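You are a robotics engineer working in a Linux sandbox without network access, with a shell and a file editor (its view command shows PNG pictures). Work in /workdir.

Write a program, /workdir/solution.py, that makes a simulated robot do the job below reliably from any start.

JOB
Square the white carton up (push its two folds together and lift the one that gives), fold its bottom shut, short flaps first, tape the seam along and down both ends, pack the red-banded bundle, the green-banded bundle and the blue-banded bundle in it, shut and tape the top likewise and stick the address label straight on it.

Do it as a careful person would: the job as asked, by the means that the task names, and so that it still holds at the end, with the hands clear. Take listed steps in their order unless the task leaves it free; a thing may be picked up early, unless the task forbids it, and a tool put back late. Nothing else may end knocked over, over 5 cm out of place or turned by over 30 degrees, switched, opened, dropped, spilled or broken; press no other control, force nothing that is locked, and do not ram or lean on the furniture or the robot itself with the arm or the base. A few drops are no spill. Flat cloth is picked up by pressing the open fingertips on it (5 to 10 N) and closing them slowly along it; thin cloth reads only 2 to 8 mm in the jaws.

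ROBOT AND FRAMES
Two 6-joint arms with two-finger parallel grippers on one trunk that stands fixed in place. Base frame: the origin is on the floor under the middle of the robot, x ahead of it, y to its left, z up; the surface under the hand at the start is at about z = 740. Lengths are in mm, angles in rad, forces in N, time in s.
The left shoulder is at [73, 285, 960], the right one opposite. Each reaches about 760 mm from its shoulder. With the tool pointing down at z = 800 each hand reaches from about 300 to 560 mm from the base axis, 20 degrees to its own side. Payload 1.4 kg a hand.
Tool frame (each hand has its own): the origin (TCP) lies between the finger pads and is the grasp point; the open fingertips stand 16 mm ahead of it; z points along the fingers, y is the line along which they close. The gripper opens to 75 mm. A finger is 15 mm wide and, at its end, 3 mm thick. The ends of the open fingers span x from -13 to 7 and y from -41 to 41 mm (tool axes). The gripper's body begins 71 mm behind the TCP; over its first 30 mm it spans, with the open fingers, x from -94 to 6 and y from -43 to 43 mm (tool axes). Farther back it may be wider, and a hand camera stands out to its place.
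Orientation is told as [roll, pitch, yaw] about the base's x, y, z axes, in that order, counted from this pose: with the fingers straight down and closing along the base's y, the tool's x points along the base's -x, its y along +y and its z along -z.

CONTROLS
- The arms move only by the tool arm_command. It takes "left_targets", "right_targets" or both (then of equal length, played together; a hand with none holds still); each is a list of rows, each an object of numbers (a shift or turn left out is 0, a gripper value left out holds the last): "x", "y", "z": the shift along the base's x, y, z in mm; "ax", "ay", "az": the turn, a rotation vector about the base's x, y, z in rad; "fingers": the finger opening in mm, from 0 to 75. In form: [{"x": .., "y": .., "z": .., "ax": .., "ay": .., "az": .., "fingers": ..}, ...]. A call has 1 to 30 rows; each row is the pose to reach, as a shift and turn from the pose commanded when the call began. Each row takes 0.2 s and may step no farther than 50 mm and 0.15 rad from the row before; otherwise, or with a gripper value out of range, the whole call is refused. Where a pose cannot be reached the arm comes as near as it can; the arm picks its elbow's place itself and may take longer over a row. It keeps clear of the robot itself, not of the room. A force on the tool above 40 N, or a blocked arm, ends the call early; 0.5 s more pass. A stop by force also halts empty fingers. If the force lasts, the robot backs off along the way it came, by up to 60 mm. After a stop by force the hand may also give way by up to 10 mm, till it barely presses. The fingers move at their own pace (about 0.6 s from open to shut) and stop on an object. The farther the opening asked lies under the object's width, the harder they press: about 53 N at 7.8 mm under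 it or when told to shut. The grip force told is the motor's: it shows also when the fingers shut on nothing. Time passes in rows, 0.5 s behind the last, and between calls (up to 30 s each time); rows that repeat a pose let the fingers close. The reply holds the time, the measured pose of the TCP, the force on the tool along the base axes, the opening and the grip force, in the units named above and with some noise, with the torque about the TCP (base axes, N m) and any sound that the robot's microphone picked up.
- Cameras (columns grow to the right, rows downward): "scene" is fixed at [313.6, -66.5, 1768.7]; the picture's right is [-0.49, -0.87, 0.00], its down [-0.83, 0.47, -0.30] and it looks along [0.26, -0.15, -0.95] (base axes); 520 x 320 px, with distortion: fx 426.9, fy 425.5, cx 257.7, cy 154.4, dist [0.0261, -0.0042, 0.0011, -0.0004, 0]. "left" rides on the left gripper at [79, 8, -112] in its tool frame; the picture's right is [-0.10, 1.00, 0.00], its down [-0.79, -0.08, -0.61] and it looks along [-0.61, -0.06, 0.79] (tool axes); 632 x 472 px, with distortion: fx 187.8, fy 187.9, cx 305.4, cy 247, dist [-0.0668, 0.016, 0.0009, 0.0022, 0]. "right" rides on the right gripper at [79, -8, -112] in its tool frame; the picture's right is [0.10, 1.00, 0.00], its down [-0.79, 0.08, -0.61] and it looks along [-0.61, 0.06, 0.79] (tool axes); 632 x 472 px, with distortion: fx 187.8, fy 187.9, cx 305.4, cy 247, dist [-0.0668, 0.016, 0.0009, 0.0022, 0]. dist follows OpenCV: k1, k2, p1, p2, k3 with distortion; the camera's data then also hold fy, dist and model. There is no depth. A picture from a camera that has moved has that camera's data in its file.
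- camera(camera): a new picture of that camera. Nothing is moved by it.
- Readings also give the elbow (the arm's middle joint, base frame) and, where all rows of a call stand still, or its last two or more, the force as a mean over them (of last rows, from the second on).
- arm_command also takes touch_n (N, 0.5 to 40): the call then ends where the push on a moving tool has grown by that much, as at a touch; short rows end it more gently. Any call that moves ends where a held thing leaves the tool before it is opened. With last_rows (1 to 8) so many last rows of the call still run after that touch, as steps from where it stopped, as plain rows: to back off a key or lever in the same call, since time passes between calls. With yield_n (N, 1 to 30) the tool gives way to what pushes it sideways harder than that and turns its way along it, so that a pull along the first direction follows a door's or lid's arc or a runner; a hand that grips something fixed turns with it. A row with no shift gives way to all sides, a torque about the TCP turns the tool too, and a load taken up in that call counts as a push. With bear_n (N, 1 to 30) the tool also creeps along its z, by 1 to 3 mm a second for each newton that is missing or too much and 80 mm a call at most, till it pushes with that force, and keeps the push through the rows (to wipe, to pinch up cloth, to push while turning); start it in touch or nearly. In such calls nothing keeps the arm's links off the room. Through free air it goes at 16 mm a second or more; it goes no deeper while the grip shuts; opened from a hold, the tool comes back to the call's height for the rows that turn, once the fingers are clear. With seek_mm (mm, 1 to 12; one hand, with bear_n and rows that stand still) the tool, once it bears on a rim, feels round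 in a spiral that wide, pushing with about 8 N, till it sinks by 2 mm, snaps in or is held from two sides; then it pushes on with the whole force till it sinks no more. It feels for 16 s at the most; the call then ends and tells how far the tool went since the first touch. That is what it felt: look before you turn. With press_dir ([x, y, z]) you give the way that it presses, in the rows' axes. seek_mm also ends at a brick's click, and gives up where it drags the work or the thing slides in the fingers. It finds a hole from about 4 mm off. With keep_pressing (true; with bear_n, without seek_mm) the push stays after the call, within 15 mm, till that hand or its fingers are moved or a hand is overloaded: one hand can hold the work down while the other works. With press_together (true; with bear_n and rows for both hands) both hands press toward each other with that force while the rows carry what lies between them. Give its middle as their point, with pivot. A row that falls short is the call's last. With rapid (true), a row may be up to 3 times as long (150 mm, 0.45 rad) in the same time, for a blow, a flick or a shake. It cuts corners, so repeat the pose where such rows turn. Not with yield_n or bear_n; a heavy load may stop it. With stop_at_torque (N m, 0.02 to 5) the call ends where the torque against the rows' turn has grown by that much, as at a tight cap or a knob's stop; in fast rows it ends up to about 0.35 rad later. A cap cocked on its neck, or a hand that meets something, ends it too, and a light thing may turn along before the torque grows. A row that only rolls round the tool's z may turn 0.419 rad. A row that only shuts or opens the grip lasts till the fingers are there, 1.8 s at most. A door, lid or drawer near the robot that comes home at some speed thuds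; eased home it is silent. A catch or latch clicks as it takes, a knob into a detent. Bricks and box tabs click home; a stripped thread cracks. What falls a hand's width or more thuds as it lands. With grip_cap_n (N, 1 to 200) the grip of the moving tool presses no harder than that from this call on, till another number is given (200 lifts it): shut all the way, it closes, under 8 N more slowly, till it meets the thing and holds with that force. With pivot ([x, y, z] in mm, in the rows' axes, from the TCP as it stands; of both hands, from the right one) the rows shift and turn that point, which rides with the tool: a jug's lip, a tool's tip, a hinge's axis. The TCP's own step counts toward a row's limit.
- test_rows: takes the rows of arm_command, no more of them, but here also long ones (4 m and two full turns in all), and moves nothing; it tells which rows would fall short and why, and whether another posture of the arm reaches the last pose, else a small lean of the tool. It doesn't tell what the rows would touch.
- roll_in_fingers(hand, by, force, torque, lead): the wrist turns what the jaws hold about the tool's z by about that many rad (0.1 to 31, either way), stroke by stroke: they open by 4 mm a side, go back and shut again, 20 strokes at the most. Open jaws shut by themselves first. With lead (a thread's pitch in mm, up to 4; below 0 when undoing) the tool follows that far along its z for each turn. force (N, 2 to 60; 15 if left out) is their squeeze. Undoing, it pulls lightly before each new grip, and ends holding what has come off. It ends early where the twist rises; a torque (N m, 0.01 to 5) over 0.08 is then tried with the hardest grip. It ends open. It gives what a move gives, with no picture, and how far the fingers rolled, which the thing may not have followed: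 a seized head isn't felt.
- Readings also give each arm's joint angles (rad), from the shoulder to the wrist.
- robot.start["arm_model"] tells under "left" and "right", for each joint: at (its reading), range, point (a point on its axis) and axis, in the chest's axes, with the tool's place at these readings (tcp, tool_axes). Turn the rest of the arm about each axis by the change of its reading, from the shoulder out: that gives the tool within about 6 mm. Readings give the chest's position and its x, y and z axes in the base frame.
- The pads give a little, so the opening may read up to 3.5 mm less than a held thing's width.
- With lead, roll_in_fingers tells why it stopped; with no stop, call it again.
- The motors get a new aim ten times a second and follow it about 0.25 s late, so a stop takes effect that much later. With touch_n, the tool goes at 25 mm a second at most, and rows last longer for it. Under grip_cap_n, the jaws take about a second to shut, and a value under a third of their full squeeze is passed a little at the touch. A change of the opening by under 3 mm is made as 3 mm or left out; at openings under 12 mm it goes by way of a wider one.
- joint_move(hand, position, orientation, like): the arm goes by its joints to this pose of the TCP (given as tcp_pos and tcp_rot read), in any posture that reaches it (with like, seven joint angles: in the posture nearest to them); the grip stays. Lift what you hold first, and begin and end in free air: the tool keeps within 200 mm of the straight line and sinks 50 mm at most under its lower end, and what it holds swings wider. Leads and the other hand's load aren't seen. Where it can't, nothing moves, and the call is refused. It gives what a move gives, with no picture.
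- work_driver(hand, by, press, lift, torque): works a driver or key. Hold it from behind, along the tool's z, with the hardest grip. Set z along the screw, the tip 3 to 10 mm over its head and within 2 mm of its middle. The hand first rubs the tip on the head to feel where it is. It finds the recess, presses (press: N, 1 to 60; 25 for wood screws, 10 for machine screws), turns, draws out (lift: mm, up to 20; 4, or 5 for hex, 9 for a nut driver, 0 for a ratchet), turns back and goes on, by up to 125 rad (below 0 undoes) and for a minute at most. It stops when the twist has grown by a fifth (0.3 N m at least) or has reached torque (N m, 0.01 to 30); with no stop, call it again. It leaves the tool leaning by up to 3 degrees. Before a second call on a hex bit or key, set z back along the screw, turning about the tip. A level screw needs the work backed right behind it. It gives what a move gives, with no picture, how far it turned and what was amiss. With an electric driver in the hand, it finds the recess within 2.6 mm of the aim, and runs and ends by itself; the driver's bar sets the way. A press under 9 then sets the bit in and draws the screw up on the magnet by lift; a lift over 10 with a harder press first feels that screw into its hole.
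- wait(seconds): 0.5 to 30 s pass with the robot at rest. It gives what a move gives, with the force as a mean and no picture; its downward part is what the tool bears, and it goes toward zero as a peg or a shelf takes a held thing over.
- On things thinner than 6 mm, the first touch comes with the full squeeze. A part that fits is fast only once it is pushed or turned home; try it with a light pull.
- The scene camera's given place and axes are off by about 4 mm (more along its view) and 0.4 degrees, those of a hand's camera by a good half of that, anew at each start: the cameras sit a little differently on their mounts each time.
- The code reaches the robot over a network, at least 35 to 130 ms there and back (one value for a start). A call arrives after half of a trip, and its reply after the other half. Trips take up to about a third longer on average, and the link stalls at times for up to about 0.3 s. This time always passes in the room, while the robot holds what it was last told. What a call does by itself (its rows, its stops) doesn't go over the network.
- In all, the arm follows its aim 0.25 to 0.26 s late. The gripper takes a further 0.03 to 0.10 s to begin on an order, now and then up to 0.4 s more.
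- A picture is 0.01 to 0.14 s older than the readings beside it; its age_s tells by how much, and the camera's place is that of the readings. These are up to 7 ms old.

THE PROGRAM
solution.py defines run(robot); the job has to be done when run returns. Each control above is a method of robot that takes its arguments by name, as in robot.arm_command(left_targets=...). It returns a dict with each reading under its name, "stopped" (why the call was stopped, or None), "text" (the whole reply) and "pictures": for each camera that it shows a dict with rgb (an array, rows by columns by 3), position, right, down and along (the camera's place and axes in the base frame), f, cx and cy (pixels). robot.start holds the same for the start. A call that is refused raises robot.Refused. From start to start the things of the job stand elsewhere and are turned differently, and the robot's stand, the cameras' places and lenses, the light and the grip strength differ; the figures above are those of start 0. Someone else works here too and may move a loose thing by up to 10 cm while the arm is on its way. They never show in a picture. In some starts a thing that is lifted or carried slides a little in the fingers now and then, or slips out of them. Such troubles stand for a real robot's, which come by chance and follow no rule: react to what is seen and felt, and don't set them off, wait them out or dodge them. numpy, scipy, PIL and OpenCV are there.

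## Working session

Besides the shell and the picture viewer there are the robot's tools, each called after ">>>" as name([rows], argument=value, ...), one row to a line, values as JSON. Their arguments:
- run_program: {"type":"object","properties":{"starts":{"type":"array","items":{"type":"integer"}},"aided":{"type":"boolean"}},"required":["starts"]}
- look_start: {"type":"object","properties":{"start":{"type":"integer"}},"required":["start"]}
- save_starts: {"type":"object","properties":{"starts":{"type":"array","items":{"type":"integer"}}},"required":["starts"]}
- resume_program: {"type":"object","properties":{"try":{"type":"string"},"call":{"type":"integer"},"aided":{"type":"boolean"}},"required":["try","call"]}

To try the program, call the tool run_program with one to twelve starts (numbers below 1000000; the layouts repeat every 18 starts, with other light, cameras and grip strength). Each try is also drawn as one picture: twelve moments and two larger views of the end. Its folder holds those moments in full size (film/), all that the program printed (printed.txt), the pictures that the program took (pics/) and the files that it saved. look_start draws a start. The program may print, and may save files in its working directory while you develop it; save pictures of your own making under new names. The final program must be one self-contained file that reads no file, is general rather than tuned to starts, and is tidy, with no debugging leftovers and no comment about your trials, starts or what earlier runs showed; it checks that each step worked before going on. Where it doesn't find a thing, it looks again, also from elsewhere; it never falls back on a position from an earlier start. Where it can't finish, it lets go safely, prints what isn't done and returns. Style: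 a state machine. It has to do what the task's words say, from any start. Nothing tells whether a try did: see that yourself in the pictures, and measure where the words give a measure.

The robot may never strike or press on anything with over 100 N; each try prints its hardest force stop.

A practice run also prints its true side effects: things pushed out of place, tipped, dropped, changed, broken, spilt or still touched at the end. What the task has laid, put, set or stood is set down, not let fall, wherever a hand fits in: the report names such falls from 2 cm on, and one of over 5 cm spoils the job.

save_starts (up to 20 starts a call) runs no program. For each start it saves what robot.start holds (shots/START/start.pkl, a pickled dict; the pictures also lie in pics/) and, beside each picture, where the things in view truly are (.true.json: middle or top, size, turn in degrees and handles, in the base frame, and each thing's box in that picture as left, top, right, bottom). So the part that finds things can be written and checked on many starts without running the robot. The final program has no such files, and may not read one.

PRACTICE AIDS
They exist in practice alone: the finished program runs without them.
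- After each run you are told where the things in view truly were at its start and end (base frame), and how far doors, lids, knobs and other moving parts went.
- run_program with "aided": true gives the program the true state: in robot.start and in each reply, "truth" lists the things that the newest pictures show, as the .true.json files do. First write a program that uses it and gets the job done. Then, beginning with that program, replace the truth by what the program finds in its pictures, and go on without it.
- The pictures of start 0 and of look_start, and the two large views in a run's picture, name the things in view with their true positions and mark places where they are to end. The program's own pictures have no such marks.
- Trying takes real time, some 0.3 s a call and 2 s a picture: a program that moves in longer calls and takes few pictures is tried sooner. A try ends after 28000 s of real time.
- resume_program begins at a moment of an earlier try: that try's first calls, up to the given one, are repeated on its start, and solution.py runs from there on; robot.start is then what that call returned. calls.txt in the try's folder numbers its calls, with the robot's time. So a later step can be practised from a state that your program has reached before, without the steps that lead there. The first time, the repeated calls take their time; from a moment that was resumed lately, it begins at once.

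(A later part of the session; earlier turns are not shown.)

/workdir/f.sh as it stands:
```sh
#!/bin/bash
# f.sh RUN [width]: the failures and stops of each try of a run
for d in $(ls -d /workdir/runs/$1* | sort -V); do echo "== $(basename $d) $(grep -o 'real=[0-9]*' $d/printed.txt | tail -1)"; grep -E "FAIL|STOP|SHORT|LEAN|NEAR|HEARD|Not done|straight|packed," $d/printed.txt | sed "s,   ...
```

```bash
cd /workdir && cat src/f_job.py src/j_stand.py; grep -n "def draw_along" -A32 src/h_bundles.py; cat src/e4.py; cat an/r8.py
```

```text
# ---------------------------------------------------------------- the robot at its job

class Job(Body):
    """The robot, with what it knows of the things of its job."""

    def __init__(self, robot):
        super().__init__(robot)
        self.table = self.flat = self.carton = self.gun = self.gun_home = None
        self.label = self.label_hold = self.label_place = self.taken = None
        self.bundles, self.packed, self.seams, self.visits = {}, [], 0, Counter()

    def note_bundle(self, colour, pose):
        self.bundles[colour], self.things['bundle ' + colour] = pose, bundle_block(pose)

    def note_gun(self, pose):
        self.gun = pose
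        self.things |= gun_blocks(pose)

    def note_label(self, pose):
        self.label = pose
        self.things |= {'label sheet': block(pose, (-38, -57, -2), (38, 57, 2)),
                        'feeder head': block(pose, (-28, -25, -40), (28, 85, 0)),
                        'feeder foot': block(pose, (-60, -25, -75), (60, 85, -40))}

    def note_flat(self, pose):
        self.forget('carton')
        self.flat, self.carton, self.things['carton'] = pose, None, block(pose, (-185, -127, 0), (185, 127, 12))

    def note_carton(self, carton):
        self.carton = carton
        self.things |= carton.blocks()

    def forget(self, name):
        self.things = {other: thing for other, thing in self.things.items() if not other.startswith(name)}

    def take(self, arm, name, grip, balls, weight):
        """Notes that a thing is no longer where it lay, but in a hand."""
        self.forget(name)
        self.taken = name
        arm.hold(grip, balls, weight)

    def table_room(self, points, ignore, overhang=10):
        """How far sets of points keep from the things on the table and, less strictly, from its edges."""
        least = np.minimum((self.table.local(points)[..., :2] + [0, overhang]).min(-1), SHELF.distance(points))
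        for name, thing in self.things.items():
            if not name.startswith(ignore):
                least = np.minimum(least, thing.distance(points))
        return least.min(-1)

    def rest(self, arm):
        """Draws an arm back over its own base."""
        pose = arm.tool([0.25 if arm is self.left else -0.55, -0.25, 1.45, 1.35, math.pi / 2, 0])
        if max(np.multiply(arm.aim.pose.gap(pose), (1, 100))) > 25:
            self.travel(arm, pose)

    def make_way(self, arm, postures):
        """Draws an arm back, clear of some postures that the other is about to take."""
        q = grid(np.arange(-0.9, 0.31, 0.15), (-0.25, -0.5), (1.45, 1.75), [1.35], [math.pi / 2], [0])
        room = np.minimum(self.clearance(arm, q, other_q=postures), 45)
        self.travel(arm, arm.tool(q[(room - 5 * norm(q - arm.q)).argmax()]))

    def shot(self, arm):
        picture = self.note(self.robot.camera(camera=arm.name))['pictures'][arm.name]
        arm.mount = mount_of(arm, picture)
        return Shot(self, arm, picture)

    def see_hold(self, arm, outline, hold, balls, doubt):
        """Sees how a thing lies in the hand."""
        arm.hold(hold, weight=arm.weight[0])
        seen = locate_held(self.shot(arm), outline, hold, doubt)
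        arm.hold(seen, balls, arm.weight[0])
        self.trace('hold', seen.p, turn_of(seen.R @ hold.R.T) / DEG)
        return seen

    def in_view(self, arm, poses, points):
        """The part of some points that a hand's camera would see, for an array of tool poses."""
        cameras = poses @ arm.mount
        eyes = cameras.p[:, None]
        rays, length = unit(points - eyes), norm(points - eyes)
        local = rays @ cameras.R
        seen = (np.abs(local[..., :2]) < [1.45, 1.15] * local[..., 2:]).all(-1)
        for one in self.arms:
            centres, radii = one.balls(one.reach(poses)[0] if one is arm else one.q)
            apart = norm(centres - eyes)[:, None]
            behind = rays @ np.swapaxes(centres - eyes, -1, -2) > np.sqrt(np.abs(apart ** 2 - (radii + 6) ** 2))
            seen &= ~(behind & (apart > radii + 26) & (apart < length[..., None] + radii)).any(-1)
        for thing in (SHELF, *self.things.values()):
            seen &= ~thing.hides(eyes, points)
        return seen.mean(-1)

    def viewpoints(self, arm, points, distances, slant, side=Z, count=15000):
        """Free tool poses that look at some points from a range of distances and from one side, up to a cosine.

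        Gives them with their fitness and the part of the points in view.
        """
        turns = Rotation.from_quat(self.random.normal(size=(count, 4))).as_matrix()
        sights = (turns @ unit([-0.15, 0, 1] + self.random.normal(0, (0.1, 0.25, 0), (count, 3)))[..., None])[..., 0]
        eyes = points.mean(0) - self.random.uniform(*distances, (count, 1)) * sights
        poses = Pose(eyes - turns @ arm.mount.p, turns)
        poses = poses[(-sights @ side > slant) & (arm.reach(poses)[1] > 0.1)]
        fitness = self.rate(arm, poses)
        if not (fitness > 0.6).any():
            raise Failed(f'the {arm.name} arm finds no place to look from')
        return poses[fitness > 0.6], fitness[fitness > 0.6], self.in_view(arm, poses[fitness > 0.6], points)

    def look_from(self, arm, points, distances=(200, 330), slant=0.6, afresh=False, side=Z):
        """Takes a picture of some points from a good place, near to where the arm is or (afresh) unlike it."""
        poses, fitness, part = self.viewpoints(arm, points, distances, slant, side, round(1200 / min(1 - slant, 0.2)))
        effort = np.abs(arm.reach(poses)[0] - arm.q).max(-1)
        self.travel(arm, poses[(part + 0.3 * fitness - (-0.1 if afresh else 0.12) * effort).argmax()])
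        return self.shot(arm)

    def nearer_arm(self, point):
        return self.left if point[1] > 0 else self.right


# ---------------------------------------------------------------- standing the carton up

def carton_corners(carton):
    return np.vstack([carton.flap(side, end).at(grid((-half_width(side), half_width(side)), (0, FLAP), [BOARD]))
                      for side, end in carton.angles])


def sight_carton(job, shot, reach, loose=(), rise=0.01, guesses=({},)):
    """The carton as it shows in a picture, or None. Guesses hold angles of its flaps, the likeliest first."""
    others = [thing for name, thing in job.things.items() if not name.startswith(('carton', 'wall'))]
    fits = [locate_carton(shot, job.carton.folded(angles), reach, dict(loose), rise, others) for angles in guesses]
    found, part = max(fits, key=lambda one: one[1] + 0.08 * (one is fits[0]))
    if part < 0.38:
        return None
    job.note_carton(found.at(found.pose + (job.carton.pose.p - found.pose.p) * Z))
    return found


def find_carton(job, loose=(), guesses=({},), along=None):
    """Looks for the carton from one place above it after another, till two pictures agree.

    Along is an axis of the carton; looking along it shows best how the boards beside it lean.
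    """
    seen, reach = {}, 45
    for number in range(6):
        corners, pose = carton_corners(job.carton), job.carton.pose
        corners = corners[corners[:, 2] > corners[:, 2].max() - 85]
        if along is None or number > 3:
            shot = job.look_from(job.right, corners, (210, 340), 0.65, number > 0)
        else:
            way = pose.R @ along * np.sign(pose.local(job.right.base) @ along)
            shot = job.look_from(job.right, corners, (250, 360), 0.93, number > 0, unit(Z + 0.85 * way))
        found = sight_carton(job, shot, reach, loose, guesses=guesses)
        for earlier, other in seen.items() if found else ():
            if norm(carton_corners(found) - carton_corners(other)).max() < 14:
                both = (fit_carton([earlier, shot], one, loose) for one in (found, other))
                job.note_carton(max(both, key=lambda one: one[1])[0])
                return job.carton
        seen, reach = (seen | {shot: found}, 45) if found else (seen, 130)
    raise Failed('the carton is not to be seen')


def glance(job, arm):
    """The carton as an arm sees it from where it stands, so that the arm's errors there drop out."""
    return sight_carton(job, job.shot(arm), 30, rise=4) or job.carton


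def hover(job, arm, pose, fingers, eye=None):
    """Brings a hand to a pose that is given by a function of the carton, and gives the carton as seen then."""
    job.travel(arm, pose(job.carton), fingers)
    carton = glance(job, eye or arm)
    job.move(arm, pose(carton))
    job.settle(arm, 1.5)
    return carton


def hand_room(carton, poses, opening, ignore=()):
    """How far the hand keeps from the carton at each of the tool poses."""
    balls = hand_balls(opening)
    centres = poses.at(balls[:, :3])
    return np.min([(part.distance(centres) - balls[:, 3]).min(-1) for name, part in carton.blocks().items()
                   if not name.startswith(ignore)], 0)


def flap_pinches(side):
    """Tool poses, in a flap's frame, that take it by the free edge."""
    turns = np.concatenate([about(Z, span(72, 8) * DEG) @ axes(-Y, y=s * Z) for s in (1, -1)])
    return join(*(placed([x, FLAP - 10, BOARD / 2], turns, [-3, 0, 4]) for x in span(half_width(side) - 21, 18)))


def pinches(carton, end):
    """Tool poses, in the carton's frame, that take one of the flaps at one of its ends."""
    return join(*(carton.at(Pose()).flap(side, end) @ flap_pinches(side) for side in SIDES))


def drawn_off(grips):
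    """Pinches of a flap, in the carton's frame, drawn back clear of its edge."""
    return grips + 45 * unit(np.sign(grips.p[..., 2:]) * Z - grips.R[..., 2])


def plan_carry(job, carton, end, goals, worth):
    """The score, the arm, the pinch at one end and the goal that serve best to carry the carton."""
    grips, options = pinches(carton, end), []
    room = np.minimum(hand_room(carton.at(Pose()), grips, 24) / 10, 1 - 0.2 * (np.abs(grips.p[:, 0]) > 95))
    grips, room = grips[room > 0.25], room[room > 0.25]
    for arm in job.arms:
        ease = dict(opening=24, touching=True, ignore=('arm', 'carton'))
        first = np.min([room] + [job.rate(arm, carton.pose @ tools, **ease) for tools in (grips, drawn_off(grips))], 0)
        among = np.argsort(-first)[:120]
        ends = goals[:, None] @ grips[among]
        last = np.minimum(np.minimum(arm.reach(ends)[1], arm.reach(ends + 40 * Z)[1]) / 0.25, 1)
        score = np.minimum(last, first[among])
        score = np.where(score > 0.25, score + 0.2 * (last + first[among]) + worth[:, None], -9)
        i, j = np.unravel_index(np.argsort(-score, axis=None)[:80], score.shape)
        score = np.where(job.rate(arm, ends[i, j], **ease) > 0.4, score[i, j], -9)
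        options.append((score.max(), arm, grips[among[j[score.argmax()]]], goals[i[score.argmax()]]))
    return max(options, key=lambda option: option[0])


def pinch_flap(job, arm, grip):
    """Shuts the fingers on a flap, and gives the carton as the hand has seen it."""
    job.rest(job.other(arm))
    carton = hover(job, arm, lambda seen: seen.pose @ drawn_off(grip), 30)
    job.move(arm, carton.pose @ grip, speed=50)
    job.settle(arm, 2.5, 1)
    job.trace('at the flap')
    if not 1 < job.grip(arm, 0) < 5:
        job.move(arm, carton.pose @ drawn_off(grip), 30)
        raise Failed("the carton's flap was not gripped")
    return carton


def carry_carton(job, arm, grip, goal):
    """Takes the carton by a flap and stands it at a goal."""
    pinch_flap(job, arm, grip)
    job.take(arm, 'carton', grip, job.carton.at(Pose()).balls(), 0.9)
    job.shift(arm, 30 * Z, speed=60)
    job.trace('lifted')
    set_carton_down(job, arm, goal)


def set_carton_down(job, arm, goal):
    pose, away = goal @ arm.grasp, goal @ drawn_off(arm.grasp)
    job.travel(arm, pose + 30 * Z, pace=0.7)
    job.settle(arm, 3, 1)
    job.trace('carried')
    job.move(arm, pose, speed=40)
    job.move(arm, pose, push=-1.5 * Z, speed=40)
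    job.trace('down')
    job.grip(arm, 30)
    job.note_carton(job.carton.at(goal).righted())
    job.move(arm, away, speed=60)
    job.trace('let go')


def plan_swivel(job, goal):
    """The score of turning the lying carton clockwise to a goal, and the poses of both tools.

    One hand pushes on the edge of its near upper flap, the other on the far one.
    """
    own, options = job.carton.at(Pose()), []
    path = stack([job.carton.pose.toward(goal, part) for part in np.linspace(0, 1, 5)])
    room = job.table_room(path[1:].at(own.balls()[:, :3]), ('carton',), 140).min()
    slants = grid(span(20, 10), span(40, 10), (0, 180))
    turns = about(X, slants[:, 0] * DEG) @ about(Y, slants[:, 1] * DEG) @ about(Z, slants[:, 2] * DEG) @ READ_UPRIGHT
    for arm, end in ((job.left, BOTTOM), (job.right, TOP)):
        flap = own.flap('front', end)
        pushes = flap @ placed([-70 * arm.side * flap.R[0, 0], FLAP + 9, 0], turns, -6 * Z)
        away = Pose(flap.R @ [0, 15, 0]) @ pushes
        poses = join(path[:1, None] @ away + 45 * Z, path[:1, None] @ away, path[:, None] @ pushes,
                     path[-1:, None] @ away, path[-1:, None] @ away + 45 * Z)
        score = job.rate(arm, poses, opening=0, ignore=('arm', 'carton')).min(0) - np.abs(slants) @ [0.008, 0.004, 0]
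        options.append([(score[k], poses[:, k], arm.balls(arm.reach(poses[::2, k])[0], 0)) for k in np.argsort(-score)[:12]])
    pairs = []
    for (first, left, (ours, radii)), (second, right, (theirs, _)) in product(*options):
        between = min(apart((one, radii), (other, radii)) for one, other in zip(ours, theirs))
        pairs.append((min(first, second, room / 25, 0.2 + between / 30), {job.left: left, job.right: right}))
    return max(pairs, key=lambda pair: pair[0])


def swivel(job, goal, tools):
    job.rest(job.right)
    for arm in job.arms:
        job.travel(arm, tools[arm][0], 0)
    job.follow({arm: [Step(pose) for pose in tools[arm][1:]] for arm in job.arms}, 60)
    job.note_carton(job.carton.at(goal))
    job.trace('swivelled')


def stand_up(job):
    """Stands the carton on its top flaps; first it is turned, if no hand gets at a bottom flap."""
    job.rest(job.left)
    carton = find_carton(job, along=Z)
    if abs(carton.skew) > 25 * DEG:
        raise Failed('the carton has not stayed open')
    changes = grid(span(60, 30), span(60, 30), np.arange(-48, 100, 12))
    goals = slid(work_place(job, ON_FLAPS), changes)
    room = job.table_room(goals.at(grid((-113, 0, 113), (-78, 0, 78), [-120])), ('carton',), 35)
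    worth = np.tile(np.minimum(room / 15, 1) - np.abs(changes) @ [0.001, 0.001, 0.002] - 1, 2)
    goals = join(*(goals @ Pose(R=about(axis, math.pi)) for axis in (X, Y)))
    score, *plan = plan_carry(job, carton, BOTTOM, goals, worth)
    options = []
    for angle, drift in grid((25, 35, 45, 55), (-1, -0.6, 0, 0.5, 1)) if score < 0.8 else ():
        goal = slid(carton.pose, (0, 0, -angle)) + about(Z, -angle / 2 * DEG) @ carton.pose.R[:, 2] * angle * drift
        ease, tools = plan_swivel(job, goal)
        if ease > 0.2:
            later = plan_carry(job, carton.at(slid(goal, (-12, 0, 6))), BOTTOM, goals, worth)[0]
            options.append((min(later, 0.4 + ease) - angle / 200, goal, tools))
    best = max(options, key=lambda option: option[0], default=(-9,))
    job.trace('stand', round(score, 2), round(best[0], 2))
    if max(score, best[0]) < -1:
        raise Failed('the carton cannot be stood up')
    if best[0] > score + 0.2:
        swivel(job, *best[1:])
        return stand_up
    carry_carton(job, *plan)
    return line_up


def line_up(job):
    """Sets the standing carton where both hands can work at its top."""
    job.rest(job.left)
    carton = find_carton(job)
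    work = work_place(job, carton.pose.p[2])
    here, there = work_scores(job, stack([carton.pose, work]))
    job.trace('line up', round(here, 2), round(there, 2), work.p, round(yaw_of(work) / DEG))
    if here > min(0.5, 0.7 * there) or np.max(np.divide(carton.pose.gap(work), (11, 4 * DEG))) < 1:
        return pack if carton.taped and len(job.packed) < len(BANDS) else fold_short
    if carton.closing:
        score, *plan = plan_slide(job, work)
    else:
        score, *plan = plan_carry(job, carton, TOP, stack([work, slid(work, (0, 0, 180))]), np.zeros(2))
    if score < 0:
        raise Failed('the carton cannot be set in place')
    (carry_between if carton.closing else carry_carton)(job, *plan)
    return line_up
35:def draw_along(job, arm, tool, opening, shift, force, correction):
36-    """Draws a thing along; the correction gives how far it lies off its place, as seen from above it."""
37-    job.rest(job.other(arm))
38-    job.travel(arm, tool + 40 * Z, opening)
39-    tool = tool + correction()
40-    job.move(arm, tool + 25 * Z)
41-    job.settle(arm, 4, 2)
42-    drag(job, arm, [tool, tool + shift], force)
43-
44-
45-# ---------------------------------------------------------------- handling the bundles
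46-
47-def both_ways(poses):
48-    return join(poses, Pose(R=about(Z, math.pi)) @ poses)
49-
50-
51-def bundle_grips():
52-    """Grips of a bundle, a row for each place and pitch, with the holds that they turn into, and their costs.
53-
54-    The first of a row is square; the others are askew, and the bundle turns true as the fingers shut.
55-    """
56-    rows, slants = grid((0, -20, 20, -32, 32), span(70, 10)), grid((0, -10, 10, -15, 15), (0, -11, 11, -22, 22))
57-    middles, turns = Pose(rows[:, None, :1] * X + 17 * Z), pitched(rows[:, 1])[:, None]
58-    square = Pose((6 + np.abs(slants[:, :1]) / 2 + 0 * rows[:, None, :1]) * Z, turns.repeat(len(slants), 1))
59-    grips = middles @ Pose(R=about(Z, slants[:, 1] * DEG) @ about(X, slants[:, 0] * DEG)) @ square
60-    balls, shifts = hand_balls(74), span(8, 2)[:, None] * Y
61-    room = np.array([(bundle_block(Pose()).distance((grips + shift).at(balls[:, :3])) - balls[:, 3]).min(-1)
62-                     for shift in shifts])
63-    cost = (np.abs(rows) @ [1 / 200, 1 / 600] + np.maximum(np.abs(rows[:, 1]) - 45, 0) / 150)[:, None]
64-    cost = cost + np.abs(slants) @ [1 / 70, 1 / 90] + np.maximum(5 - room.max(0), 0) ** 2 / 25
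65-    centred = shifts[(room - np.abs(shifts[:, 1:2, None]) / 100).argmax(0)]
66-    return both_ways(grips + centred), both_ways(middles @ square), np.tile(cost, (2, 1))
67-
MOST_FAILS = 4
traced('sight_carton', lambda r, job, s, *a, **k: f'{s.call}{s.arm.name[0]} {r and kdiff(r, true_box(s.truth))}')
traced('find_carton', lambda r, job, *a, **k: kdiff(r, true_box(now(job))))
def true_gun(T): return true_pose_of('red tape gun', T) @ Pose([31.4, 6.2, 29])
traced('locate', lambda r, shots, o, *a, **k: f"{shots[0].call} {r[1]:.2f} " + (f"{off(r[0], true_gun(shots[0].truth))} z{r[0].p[2] - GUN_HEIGHT:.0f}" if o is GUN and 'red tape gun' in shots[0].truth else
       f"{off(r[0], true_pose_of('address label', shots[0].truth), 180)} z{r[0].p[2] - shots[0].truth['address label']['centre'][2]:.0f}" if o is LABEL and 'address label' in shots[0].truth else ''))
def main(job):
    work(job, globals()[FIRST] if STATE else survey)
UNTIL = ()
if DRY:
    def check_tape(job): job.seams += 1; return return_gun if job.carton.taped else turn_over
exec(open('/workdir/an/n7.py').read())
def seq(r,a,b):
    L=records(rundir(r)+'/log.pkl'); job=state(r,a); TRUTH.clear()
    for k in range(a,b+1):
        _note(job,L[k]); T={t['name']:t for t in L[k].get('truth') or []}; TRUTH.update(T); K=true_box(T)
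        if K is None: continue
        P=job.left.true_pose(job.left.q+job.left.sag(job.left.q)); Q=job.right.true_pose(job.right.q+job.right.sag(job.right.q))
        print(k,box_text(K),'| paddle',np.round(K.lid.local(P.at(PADDLE))),'F',np.round(-job.left.force@K.pose.R),'| tip',np.round(K.lid.local(Q.at(TIP))),np.round(-job.right.force@K.pose.R))
for a in sys.argv[1:]:
    r,x,y=a.split(':'); print(r); seq(r,int(x),int(y))
```

```bash
cd /workdir && ./f.sh 118 170 14; cat src/dbg.py | head -160
```

```text
== 118_start128 real=1705
 92 the green-banded bundle was not gripped @shelve:1691 < bring_on:1677 < to_shelf:1624 < move_bundle:1611
STOP 379 stopped in row 9 (right hand): the arm was blocked; the commanded pose is now the measured one
STOP 384 stopped in row 6 (right hand): the arm was blocked; the commanded pose is now the measured one
STOP 388 stopped in row 5 (right hand): the arm was blocked; the commanded pose is now the measured one
STOP 394 stopped in row 4 (right hand): the arm was blocked; the commanded pose is now the measured one
 397 Stopped a move was cut short: stopped in row 4 (right hand): the arm was blocked; the commanded pose is now the measured one @tape:2563 < roll:2542 < follow:505
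STOP 398 stopped in row 1 (right hand): the arm was blocked; the commanded pose is now the measured one
 420 the tape does not keep the flaps shut @check_tape:2600
STOP 615 stopped in row 7 (right hand): the held thing left the tool; the commanded pose is now the measured one
 618 something has slipped from the right hand @tape:2561 < travel:666 < run_along:683 < play:474
 631 the tape does not run down the right end @check_tape:2611
== 118_start130 real=1824
STOP 297 stopped in row 5 (right hand): the arm was blocked (arm near the robot's body); the commanded pose is now the measured one
HEARD 367 snap
STOP 520 stopped in row 3 (left hand): the arm was blocked (hand on something outside); the commanded pose is now the measured one
 522 Stopped a move was cut short: stopped in row 3 (left hand): the arm was blocked (hand on something outside); the commanded pose is now the measured one @fold_short:2
NEAR 552 left wall 0
LEAN 633 right up to 6 N forearm 
LEAN 634 right up to 5 N forearm 
LEAN 636 right up to 5 N forearm 
LEAN 637 right up to 5 N forearm 
LEAN 638 right up to 5 N forearm 
LEAN 639 right up to 5 N forearm 
LEAN 640 right up to 5 N forearm 
LEAN 641 right up to 6 N forearm 
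LEAN 642 right up to 8 N forearm 
== 118_start131 real=1578
 85 the green-banded bundle is not where it was @shelve:1691 < bring_on:1677 < to_shelf:1624 < move_bundle:1611
 170 the carton's flap was not gripped @stand_up:2042 < carry_carton:1961 < pinch_flap:1955
 364 the tape gun is not where it was @take_gun:2402 < move_gun:2385 < free_gun:2370 < draw_gun:2361
 455 the tape gun is not where it was @take_gun:2402 < move_gun:2385 < free_gun:2370 < draw_gun:2361
 540 the tape gun is not where it was @take_gun:2402 < move_gun:2385 < free_gun:2370 < draw_gun:2361
== 118_start132 real=2078
 87 the green-banded bundle is not where it was @shelve:1691 < bring_on:1677 < to_shelf:1624 < move_bundle:1611
STOP 467 stopped in row 1 (left hand): the arm was blocked (hand on something outside); the commanded pose is now the measured one
 472 the carton gives way under the gun @tape:2587 < roll_steadied:2553 < roll:2545
HEARD 475 snap
 515 the hands cannot turn the carton over here @turn_over:2725 < roll_carton:2697
 767 the tape gun is lost @take_gun:2393 < find_gun:2288
 783 the tape gun is lost @take_gun:2393 < find_gun:2288
== 118_start134 real=1420
 71 the red-banded bundle is not where it was @shelve:1691 < bring_on:1677 < to_shelf:1624 < move_bundle:1611
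NEAR 393 right wall 2
NEAR 394 right wall -2
NEAR 395 right wall -6
NEAR 396 right wall -5
STOP 404 stopped in row 5 (left hand): the arm was blocked (hand on something outside); the commanded pose is now the measured one
STOP 410 stopped in row 3 (left hand): the arm was blocked (hand on something outside); the commanded pose is now the measured one
STOP 414 stopped in row 16 (left hand): the arm was blocked (hand on something outside); the commanded pose is now the measured one
 419 the carton gives way under the gun @tape:2587 < roll_steadied:2553 < roll:2545
STOP 422 stopped in row 4 (right hand): the force on the tool changed by as much as was asked; the commanded pose now lies on the row's line, as far along as t
HEARD 422 snap
 471 the carton has slipped from between the hands @turn_over:2725 < roll_carton:2698 < carry_between:2681
 474 no free way for the left arm @review_carton:2731 < rest:1256 < travel:663 < way:656
 476 no free way for the left arm @review_carton:2731 < rest:1256 < travel:663 < way:656
== 118_start135 real=1893
HEARD 381 snap
STOP 584 stopped in row 2 (left hand): the arm was blocked (hand on something outside); the commanded pose is now the measured one
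 587 Stopped a move was cut short: stopped in row 2 (left hand): the arm was blocked (hand on something outside); the commanded pose is now the measured one @fold_long:22
LEAN 610 right up to 5 N forearm 
LEAN 614 right up to 4 N forearm 
LEAN 615 right up to 4 N forearm 
LEAN 616 right up to 4 N forearm 
STOP 698 stopped in row 1 (left hand): the arm was blocked (hand on something outside); the commanded pose is now the measured one
HEARD 703 rip, snap, rip
 703 the carton gives way under the gun @tape:2587 < roll_steadied:2553 < roll:2545
STOP 706 stopped in row 1 (right hand): the force on the tool changed by as much as was asked; the commanded pose now lies on the row's line, as far along as t
HEARD 712 snap
 735 the tape gun is lost @return_gun:2416 < find_gun:2288
 753 the tape gun is lost @return_gun:2416 < find_gun:2288
== 118_start136 real=2291
HEARD 381 snap
 637 the carton gives way under the gun @tape:2567 < roll:2545
STOP 648 stopped in row 1 (right hand): the force on the tool passed its limit at 40 N (the readings are from after the stop); the commanded pose is now the me
 663 the tape does not run down the right end @check_tape:2611
HEARD 757 rip, snap, rip
HEARD 763 snap
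The carton is packed, taped and labelled.
== 118_start138 real=1509
STOP 104 stopped in row 26 (right hand): the arm was blocked (hand on something outside); the commanded pose is now the measured one
 106 Stopped a move was cut short: stopped in row 26 (right hand): the arm was blocked (hand on something outside); the commanded pose is now the measured one @shelve:169
 111 the red-banded bundle is not where it was @shelve:1691 < bring_on:1677 < draw_nearer:1665 < draw_along:1474
 116 the red-banded bundle is not where it was @shelve:1691 < bring_on:1677 < to_shelf:1624 < move_bundle:1611
STOP 326 stopped in row 9 (right hand): the arm was blocked (arm near the robot's body); the commanded pose is now the measured one
HEARD 393 snap
 579 a flap does not give @fold_long:2211 < bear:2133
STOP 626 stopped in row 7 (left hand): the arm was blocked (hand on something outside); the commanded pose is now the measured one
 629 Stopped a move was cut short: stopped in row 7 (left hand): the arm was blocked (hand on something outside); the commanded pose is now the measured one @fold_long:22
== 118_start139 real=2076
 88 the green-banded bundle is not where it was @shelve:1691 < bring_on:1677 < to_shelf:1624 < move_bundle:1611
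HEARD 393 snap
HEARD 751 rip, snap, rip
HEARD 757 snap
STOP 764 stopped in row 2 (right hand): the force on the tool passed its limit at 40 N (the readings are from after the stop); the commanded pose is now the me
 766 Stopped a move was cut short: stopped in row 2 (right hand): the force on the tool passed its limit at 40 N (the readings are from after the stop); the commanded pos
STOP 776 stopped in row 1 (right hand): the force on the tool passed its limit at 40 N (the readings are from after the stop); the commanded pose is now the me
The carton is packed, taped and labelled.
== 118_start140 real=1406
NEAR 100 right wall -14
NEAR 102 right wall -15
HEARD 389 snap
 444 the carton has slipped from between the hands @turn_over:2725 < roll_carton:2698 < carry_between:2681
 447 no free way for the right arm @review_carton:2732 < look_from:1312 < travel:663 < way:656
 449 no free way for the right arm @review_carton:2732 < look_from:1312 < travel:663 < way:656
 451 no free way for the right arm @review_carton:2732 < look_from:1312 < travel:663 < way:656
 453 no free way for the right arm @review_carton:2732 < look_from:1312 < travel:663 < way:656
== 118_start141 real=1929
STOP 107 stopped in row 6 (right hand): the held thing left the tool; the commanded pose is now the measured one
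 109 something has slipped from the right hand @shelve:1691 < bring_on:1677 < to_shelf:1624 < move_bundle:1612
HEARD 382 snap
NEAR 417 left wall -1
HEARD 654 rip, snap, rip
HEARD 660 snap
The carton is packed, taped and labelled.
== 118_start142 real=2151
HEARD 398 snap
LEAN 617 right up to 4 N forearm 
LEAN 618 right up to 6 N forearm 
LEAN 619 right up to 6 N forearm 
HEARD 712 rip, snap, rip
HEARD 718 snap
The carton is packed, taped and labelled.


import pickle, time, os, base64, zlib
np.set_printoptions(precision=2, suppress=True, linewidth=200)
TRUTH, BASE, STATE, DRY = {}, 0, None, 'DRY' in os.environ
def keep(name, what):
    with open(name, 'ab') as f: pickle.dump(what, f)
_note = Body.note
def note(self, reply):
    self.reply = reply; self.calls = getattr(self, 'calls', BASE - 1) + 1
    keep('log.pkl', {k: v for k, v in reply.items() if k not in ('pictures', 'arm_model')})
    for t in reply.get('truth') or []: TRUTH[t['name']] = t
    if reply.get('stopped'): print("STOP", self.calls, reply['stopped'][:150])
    for k in reply:
        if 'out of reach' in k: print("SHORT", self.calls, k[:5], reply[k])
    for l in reply.get('text', '').split('\n'):
        if 'leant' in l: print("LEAN", self.calls, l[4:9], l.split(',')[-1], l[10:18])
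    if reply.get('heard', 'rip').replace('rip', '').strip(', '): print("HEARD", self.calls, reply['heard'])
    _note(self, reply)
    for a in self.arms if getattr(self, 'things', None) and self.left.q is not None and self.right.q is not None else ():
        c, r = a.balls(a.q, a.opening)
        for n in ('wall', 'leaflet', 'feeder head'):
            d = (self.things[n].distance(c) - r).min() if n in self.things else 99
            if d < 2 and NEAR.get((a.name, n)) != round(d): print('NEAR', self.calls, a.name, n, round(d)); NEAR[a.name, n] = round(d)
    return reply
NEAR = {}
Body.note = note
def plain(o, top=False):
    if isinstance(o, Arm) and not top: return ('@arm', o.name)
    if isinstance(o, (Body, np.random.Generator, Shot)) and not top: return ('@body',)
    if callable(o): return ('@f', o.__name__)
    if type(o).__name__ in globals() and hasattr(o, '__dict__') and isinstance(globals()[type(o).__name__], type):
        return ('@', type(o).__name__, {k: plain(v) for k, v in o.__dict__.items() if k not in ('robot', 'reply', 'random', 'calls')})
    if isinstance(o, dict): return ('@d', [(plain(k), plain(v)) for k, v in o.items()])
    if isinstance(o, list): return [plain(v) for v in o]
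    if isinstance(o, tuple): return ('@t', [plain(v) for v in o])
    return o
def unplain(o, b):
    if isinstance(o, list): return [unplain(v, b) for v in o]
    if not isinstance(o, tuple): return o
    if o[0] == '@arm': return getattr(b, o[1])
    if o[0] == '@body': return None
    if o[0] == '@f': return globals()[o[1]]
    if o[0] == '@t': return tuple(unplain(v, b) for v in o[1])
    if o[0] == '@d': return {unplain(k, b): unplain(v, b) for k, v in o[1]}
    c = globals()[o[1]]; x = c.__new__(c); x.__dict__.update({k: unplain(v, b) for k, v in o[2].items()}); return x
def frozen(b): return dict(arms=[plain(a, True) for a in b.arms], job=plain(b, True), truth=dict(TRUTH))
def thaw(b, s):
    for a, d in zip(b.arms, s['arms']): a.__dict__.update(unplain(d, b).__dict__)
    b.__dict__.update(unplain(s['job'], b).__dict__); TRUTH.update({**s['truth'], **TRUTH})
def dump(b, tag=None): keep('state.pkl', (b.calls, tag, pickle.dumps(frozen(b))))
def restore(b):
    thaw(b, pickle.loads(zlib.decompress(base64.b64decode(STATE))))
    if DRY: b.robot.P = {a.name: (a.sent.p, a.sent.R) for a in b.arms}
_shot = Job.shot
def shot_(self, arm):
    s = _shot(self, arm); s.call = self.calls; s.truth = {t['name']: t for t in self.reply.get('truth') or []}
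    pic = {k: v for k, v in self.reply['pictures'][arm.name].items() if k != 'rgb'}
    keep('shots.pkl', (self.calls, arm.name, pic, frozen(self), s.truth)); return s
Job.shot = shot_
def true_flat(T=None):
    T = T or TRUTH; lw, bw = T['white carton left wall'], T['white carton back wall']
    x = unit((np.array(bw['pivot']) - lw['pivot']) * [1, 1, 0]); c = np.array(bw['pivot']) - 185.3 * x
    return flat_pose(c[0], c[1], math.atan2(x[1], x[0]))
def true_pose_of(name, T=None):
    t = (T or TRUTH)[name]; return flat_pose(*t['centre'][:2], t['yaw'] * DEG)
def off(A, B, turn_=360):
    return '(%.0f %.0f %.1f)' % (*(A.p - B.p)[:2], ((yaw_of(A) - yaw_of(B)) / DEG + turn_ / 2) % turn_ - turn_ / 2)
def why(b, arm, pose, **kw):
    q, room = arm.reach(pose); out = {'room': round(float(room), 2)}
    names = list(b.things) + ['arm']
    for n in names:
        c = float(b.clearance(arm, q, ignore=tuple(m for m in names if m != n), touching=True, **kw))
        base = float(b.clearance(arm, q, ignore=tuple(names), touching=True, **kw))
        if c < base - 1e-6 and c < 20: out[n] = round(c)
    out['base'] = round(base); print('why', arm.name, out, np.round(q, 2))
def true_box(T):
    """The carton as the truth has it, upright, or None"""
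    K = Carton(Pose()); A, B = [], []
    th = [t['now'] if 'back' not in n else 180 - t['now'] for U in (T, TRUTH) for n, t in U.items() if 'wall' in n and 'now' in t]
    if not th: return None
    K.skew = (90 - th[0]) * DEG
    for side in SIDES:
        ts = {'front': 'back', 'back': 'front'}.get(side, side); t = T.get(f'white carton {ts} wall')
        if t: A.append(K.wall(side).at([0, 0, 1.5])); B.append(t['centre'])
        for end, e in ((1, 'top'), (-1, 'bottom')):
            n = f'white carton {ts} {e} flap'; t = T.get(n) or TRUTH.get(n)
            if t: K.angles[side, end] = t['now'] * DEG
            if n in T: A.append(K.flap(side, end).at([0, 38.5, 1.5])); B.append(t['centre'])
    if len(A) < 3: return None
    A, B = np.array(A), np.array(B); R = Rotation.align_vectors(B - B.mean(0), A - A.mean(0))[0].as_matrix()
    K.pose = Pose(B.mean(0) - R @ A.mean(0), R); fit_ = np.abs(K.pose.at(A) - B).max()
    if abs(R[2, 2]) > 0.7: K = K.righted()
    K.fit = fit_; K.n = len(A); return K
def box_text(K):
    if K is None: return 'no box'
    P = K.pose; fl = ' '.join(f"{s[0].upper()}{a / DEG:.0f}" for (s, e), a in K.angles.items() if e > 0) + ''.join(f" {s[0]}{a / DEG:.0f}" for (s, e), a in K.angles.items() if e < 0 and 3 < abs(a / DEG) < 86)
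    return f"{np.round(P.p)} yaw {yaw_of(P) / DEG:.0f} {'' if P.R[2, 2] > 0.9995 else np.round(P.R[2], 2)} th {90 - K.skew / DEG:.0f} {fl}" + (f" fit {K.fit:.0f}" if getattr(K, 'fit', 0) > 4 else '')
def kdiff(K, T):
    if T is None: return '?'
    d = K.pose.p - T.pose.p
    return f"({d[0]:.0f} {d[1]:.0f} {d[2]:.0f} y{wrap(yaw_of(K.pose) - yaw_of(T.pose)) / DEG:.1f} s{(K.skew - T.skew) / DEG:.0f} " + ' '.join(f'{(K.angles[s, 1] - T.angles[s, 1]) / DEG:.0f}' for s in SIDES) + ')'
def now(b): return {t['name']: t for t in b.reply.get('truth') or []}
def show_box(b, tag=''): print(f"[{b.calls}] {tag} {box_text(true_box(now(b)))}")
def brief(b, arm, F=None, point=TIP):
    F = F or Pose(); p = arm.true_pose()
    print(f"   {arm.name[0]} {np.round(F.local(p.at(point)))} off{np.round((p.at(point) - arm.aim.pose.at(point)) @ F.R)} F{np.round(-arm.force @ F.R)}")
UNTIL = ()
def enter(job, state):
    dump(job, state.__name__); print(f'[{job.calls}] ->', state.__name__, f"t={job.reply.get('t', 0):.0f} real={time.time() - T0:.0f}")
    if state.__name__ in UNTIL: raise Halt()
    try: return state(job)
    except Exception as e:
        import traceback; print('  FAIL', job.calls, type(e).__name__, e, 'at:', ' < '.join(f'{t.name}:{t.lineno}' for t in traceback.extract_tb(__import__('sys').exc_info()[2])[1:5]))
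        FAILS.append(state)
        if len(FAILS) > MOST_FAILS: raise Halt()
        raise
class Halt(BaseException): pass
FAILS, MOST_FAILS = [], 0
T0 = time.time()
def resumed(robot):
    job = Job(robot)
    if STATE: restore(job)
    for a in job.arms: a.__dict__.setdefault('held', 0.0)
    job.__dict__.setdefault('packed', []); job.visits = Counter()
    if getattr(job, 'gun_hold', None): job.right.grasp, job.taken = job.gun_hold, 'gun'
    if 'label feeder' in job.things: job.forget('label'); job.note_label(job.label)
    return job
def traced(name, text):
    f = globals()[name]
    def g(*a, **k):
        r = f(*a, **k); print('  ', name, text(r, *a, **k)); return r
    g.__name__ = name; globals()[name] = g
def bundle_off(c, P): return 'None' if not P else off(P, true_pose_of(c + '-banded bundle'), 180) if c + '-banded bundle' in TRUTH else '?'
if DRY:
    def locate_bundle(shots, colour, pose, reach, **k): return pose
    def locate(shots, outline, pose, *a, **k): return pose, 1.0
    def locate_carton(shot, carton, *a, **k): return carton, 1.0
    def locate_held(shot, outline, hold, doubt, arm=None): return hold + 0
    def locate_label(shots, pose, reach): return pose
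    def fit_carton(shot, carton, *a, **k): return carton, 1.0
def trace(self, *tag):
    K = true_box(now(self)); R = (K or Carton(Pose())).pose.R
    print(f"   [{self.calls}]", *tag, '|', box_text(K), '|', *[a.name[0] + ','.join(f'{v:.0f}' for v in lag(a) @ R) for a in self.arms], *label_text(now(self), K))
def label_text(T, K):
    t = T.get('address label')
    if not t or not K or norm((np.array(t['centre']) - K.pose.p)[:2]) > 110: return []
    return ['| label', np.round(K.lid.local(t['centre'])), round((t['yaw'] - yaw_of(K.pose) / DEG) % 180 - 90), t.get('tilt')]
Job.trace = trace
def run(robot):
    job = resumed(robot)
    try: main(job)
    except Halt: pass
    finally: dump(job, 'end'); print('end', job.calls); print(' ' * 2500)
if DRY:
    _tp = Arm.true_pose
    Arm.true_pose = lambda self, bent=None, errors=None: self.aim.pose if bent is None and self.aim else _tp(self, bent, errors)
```

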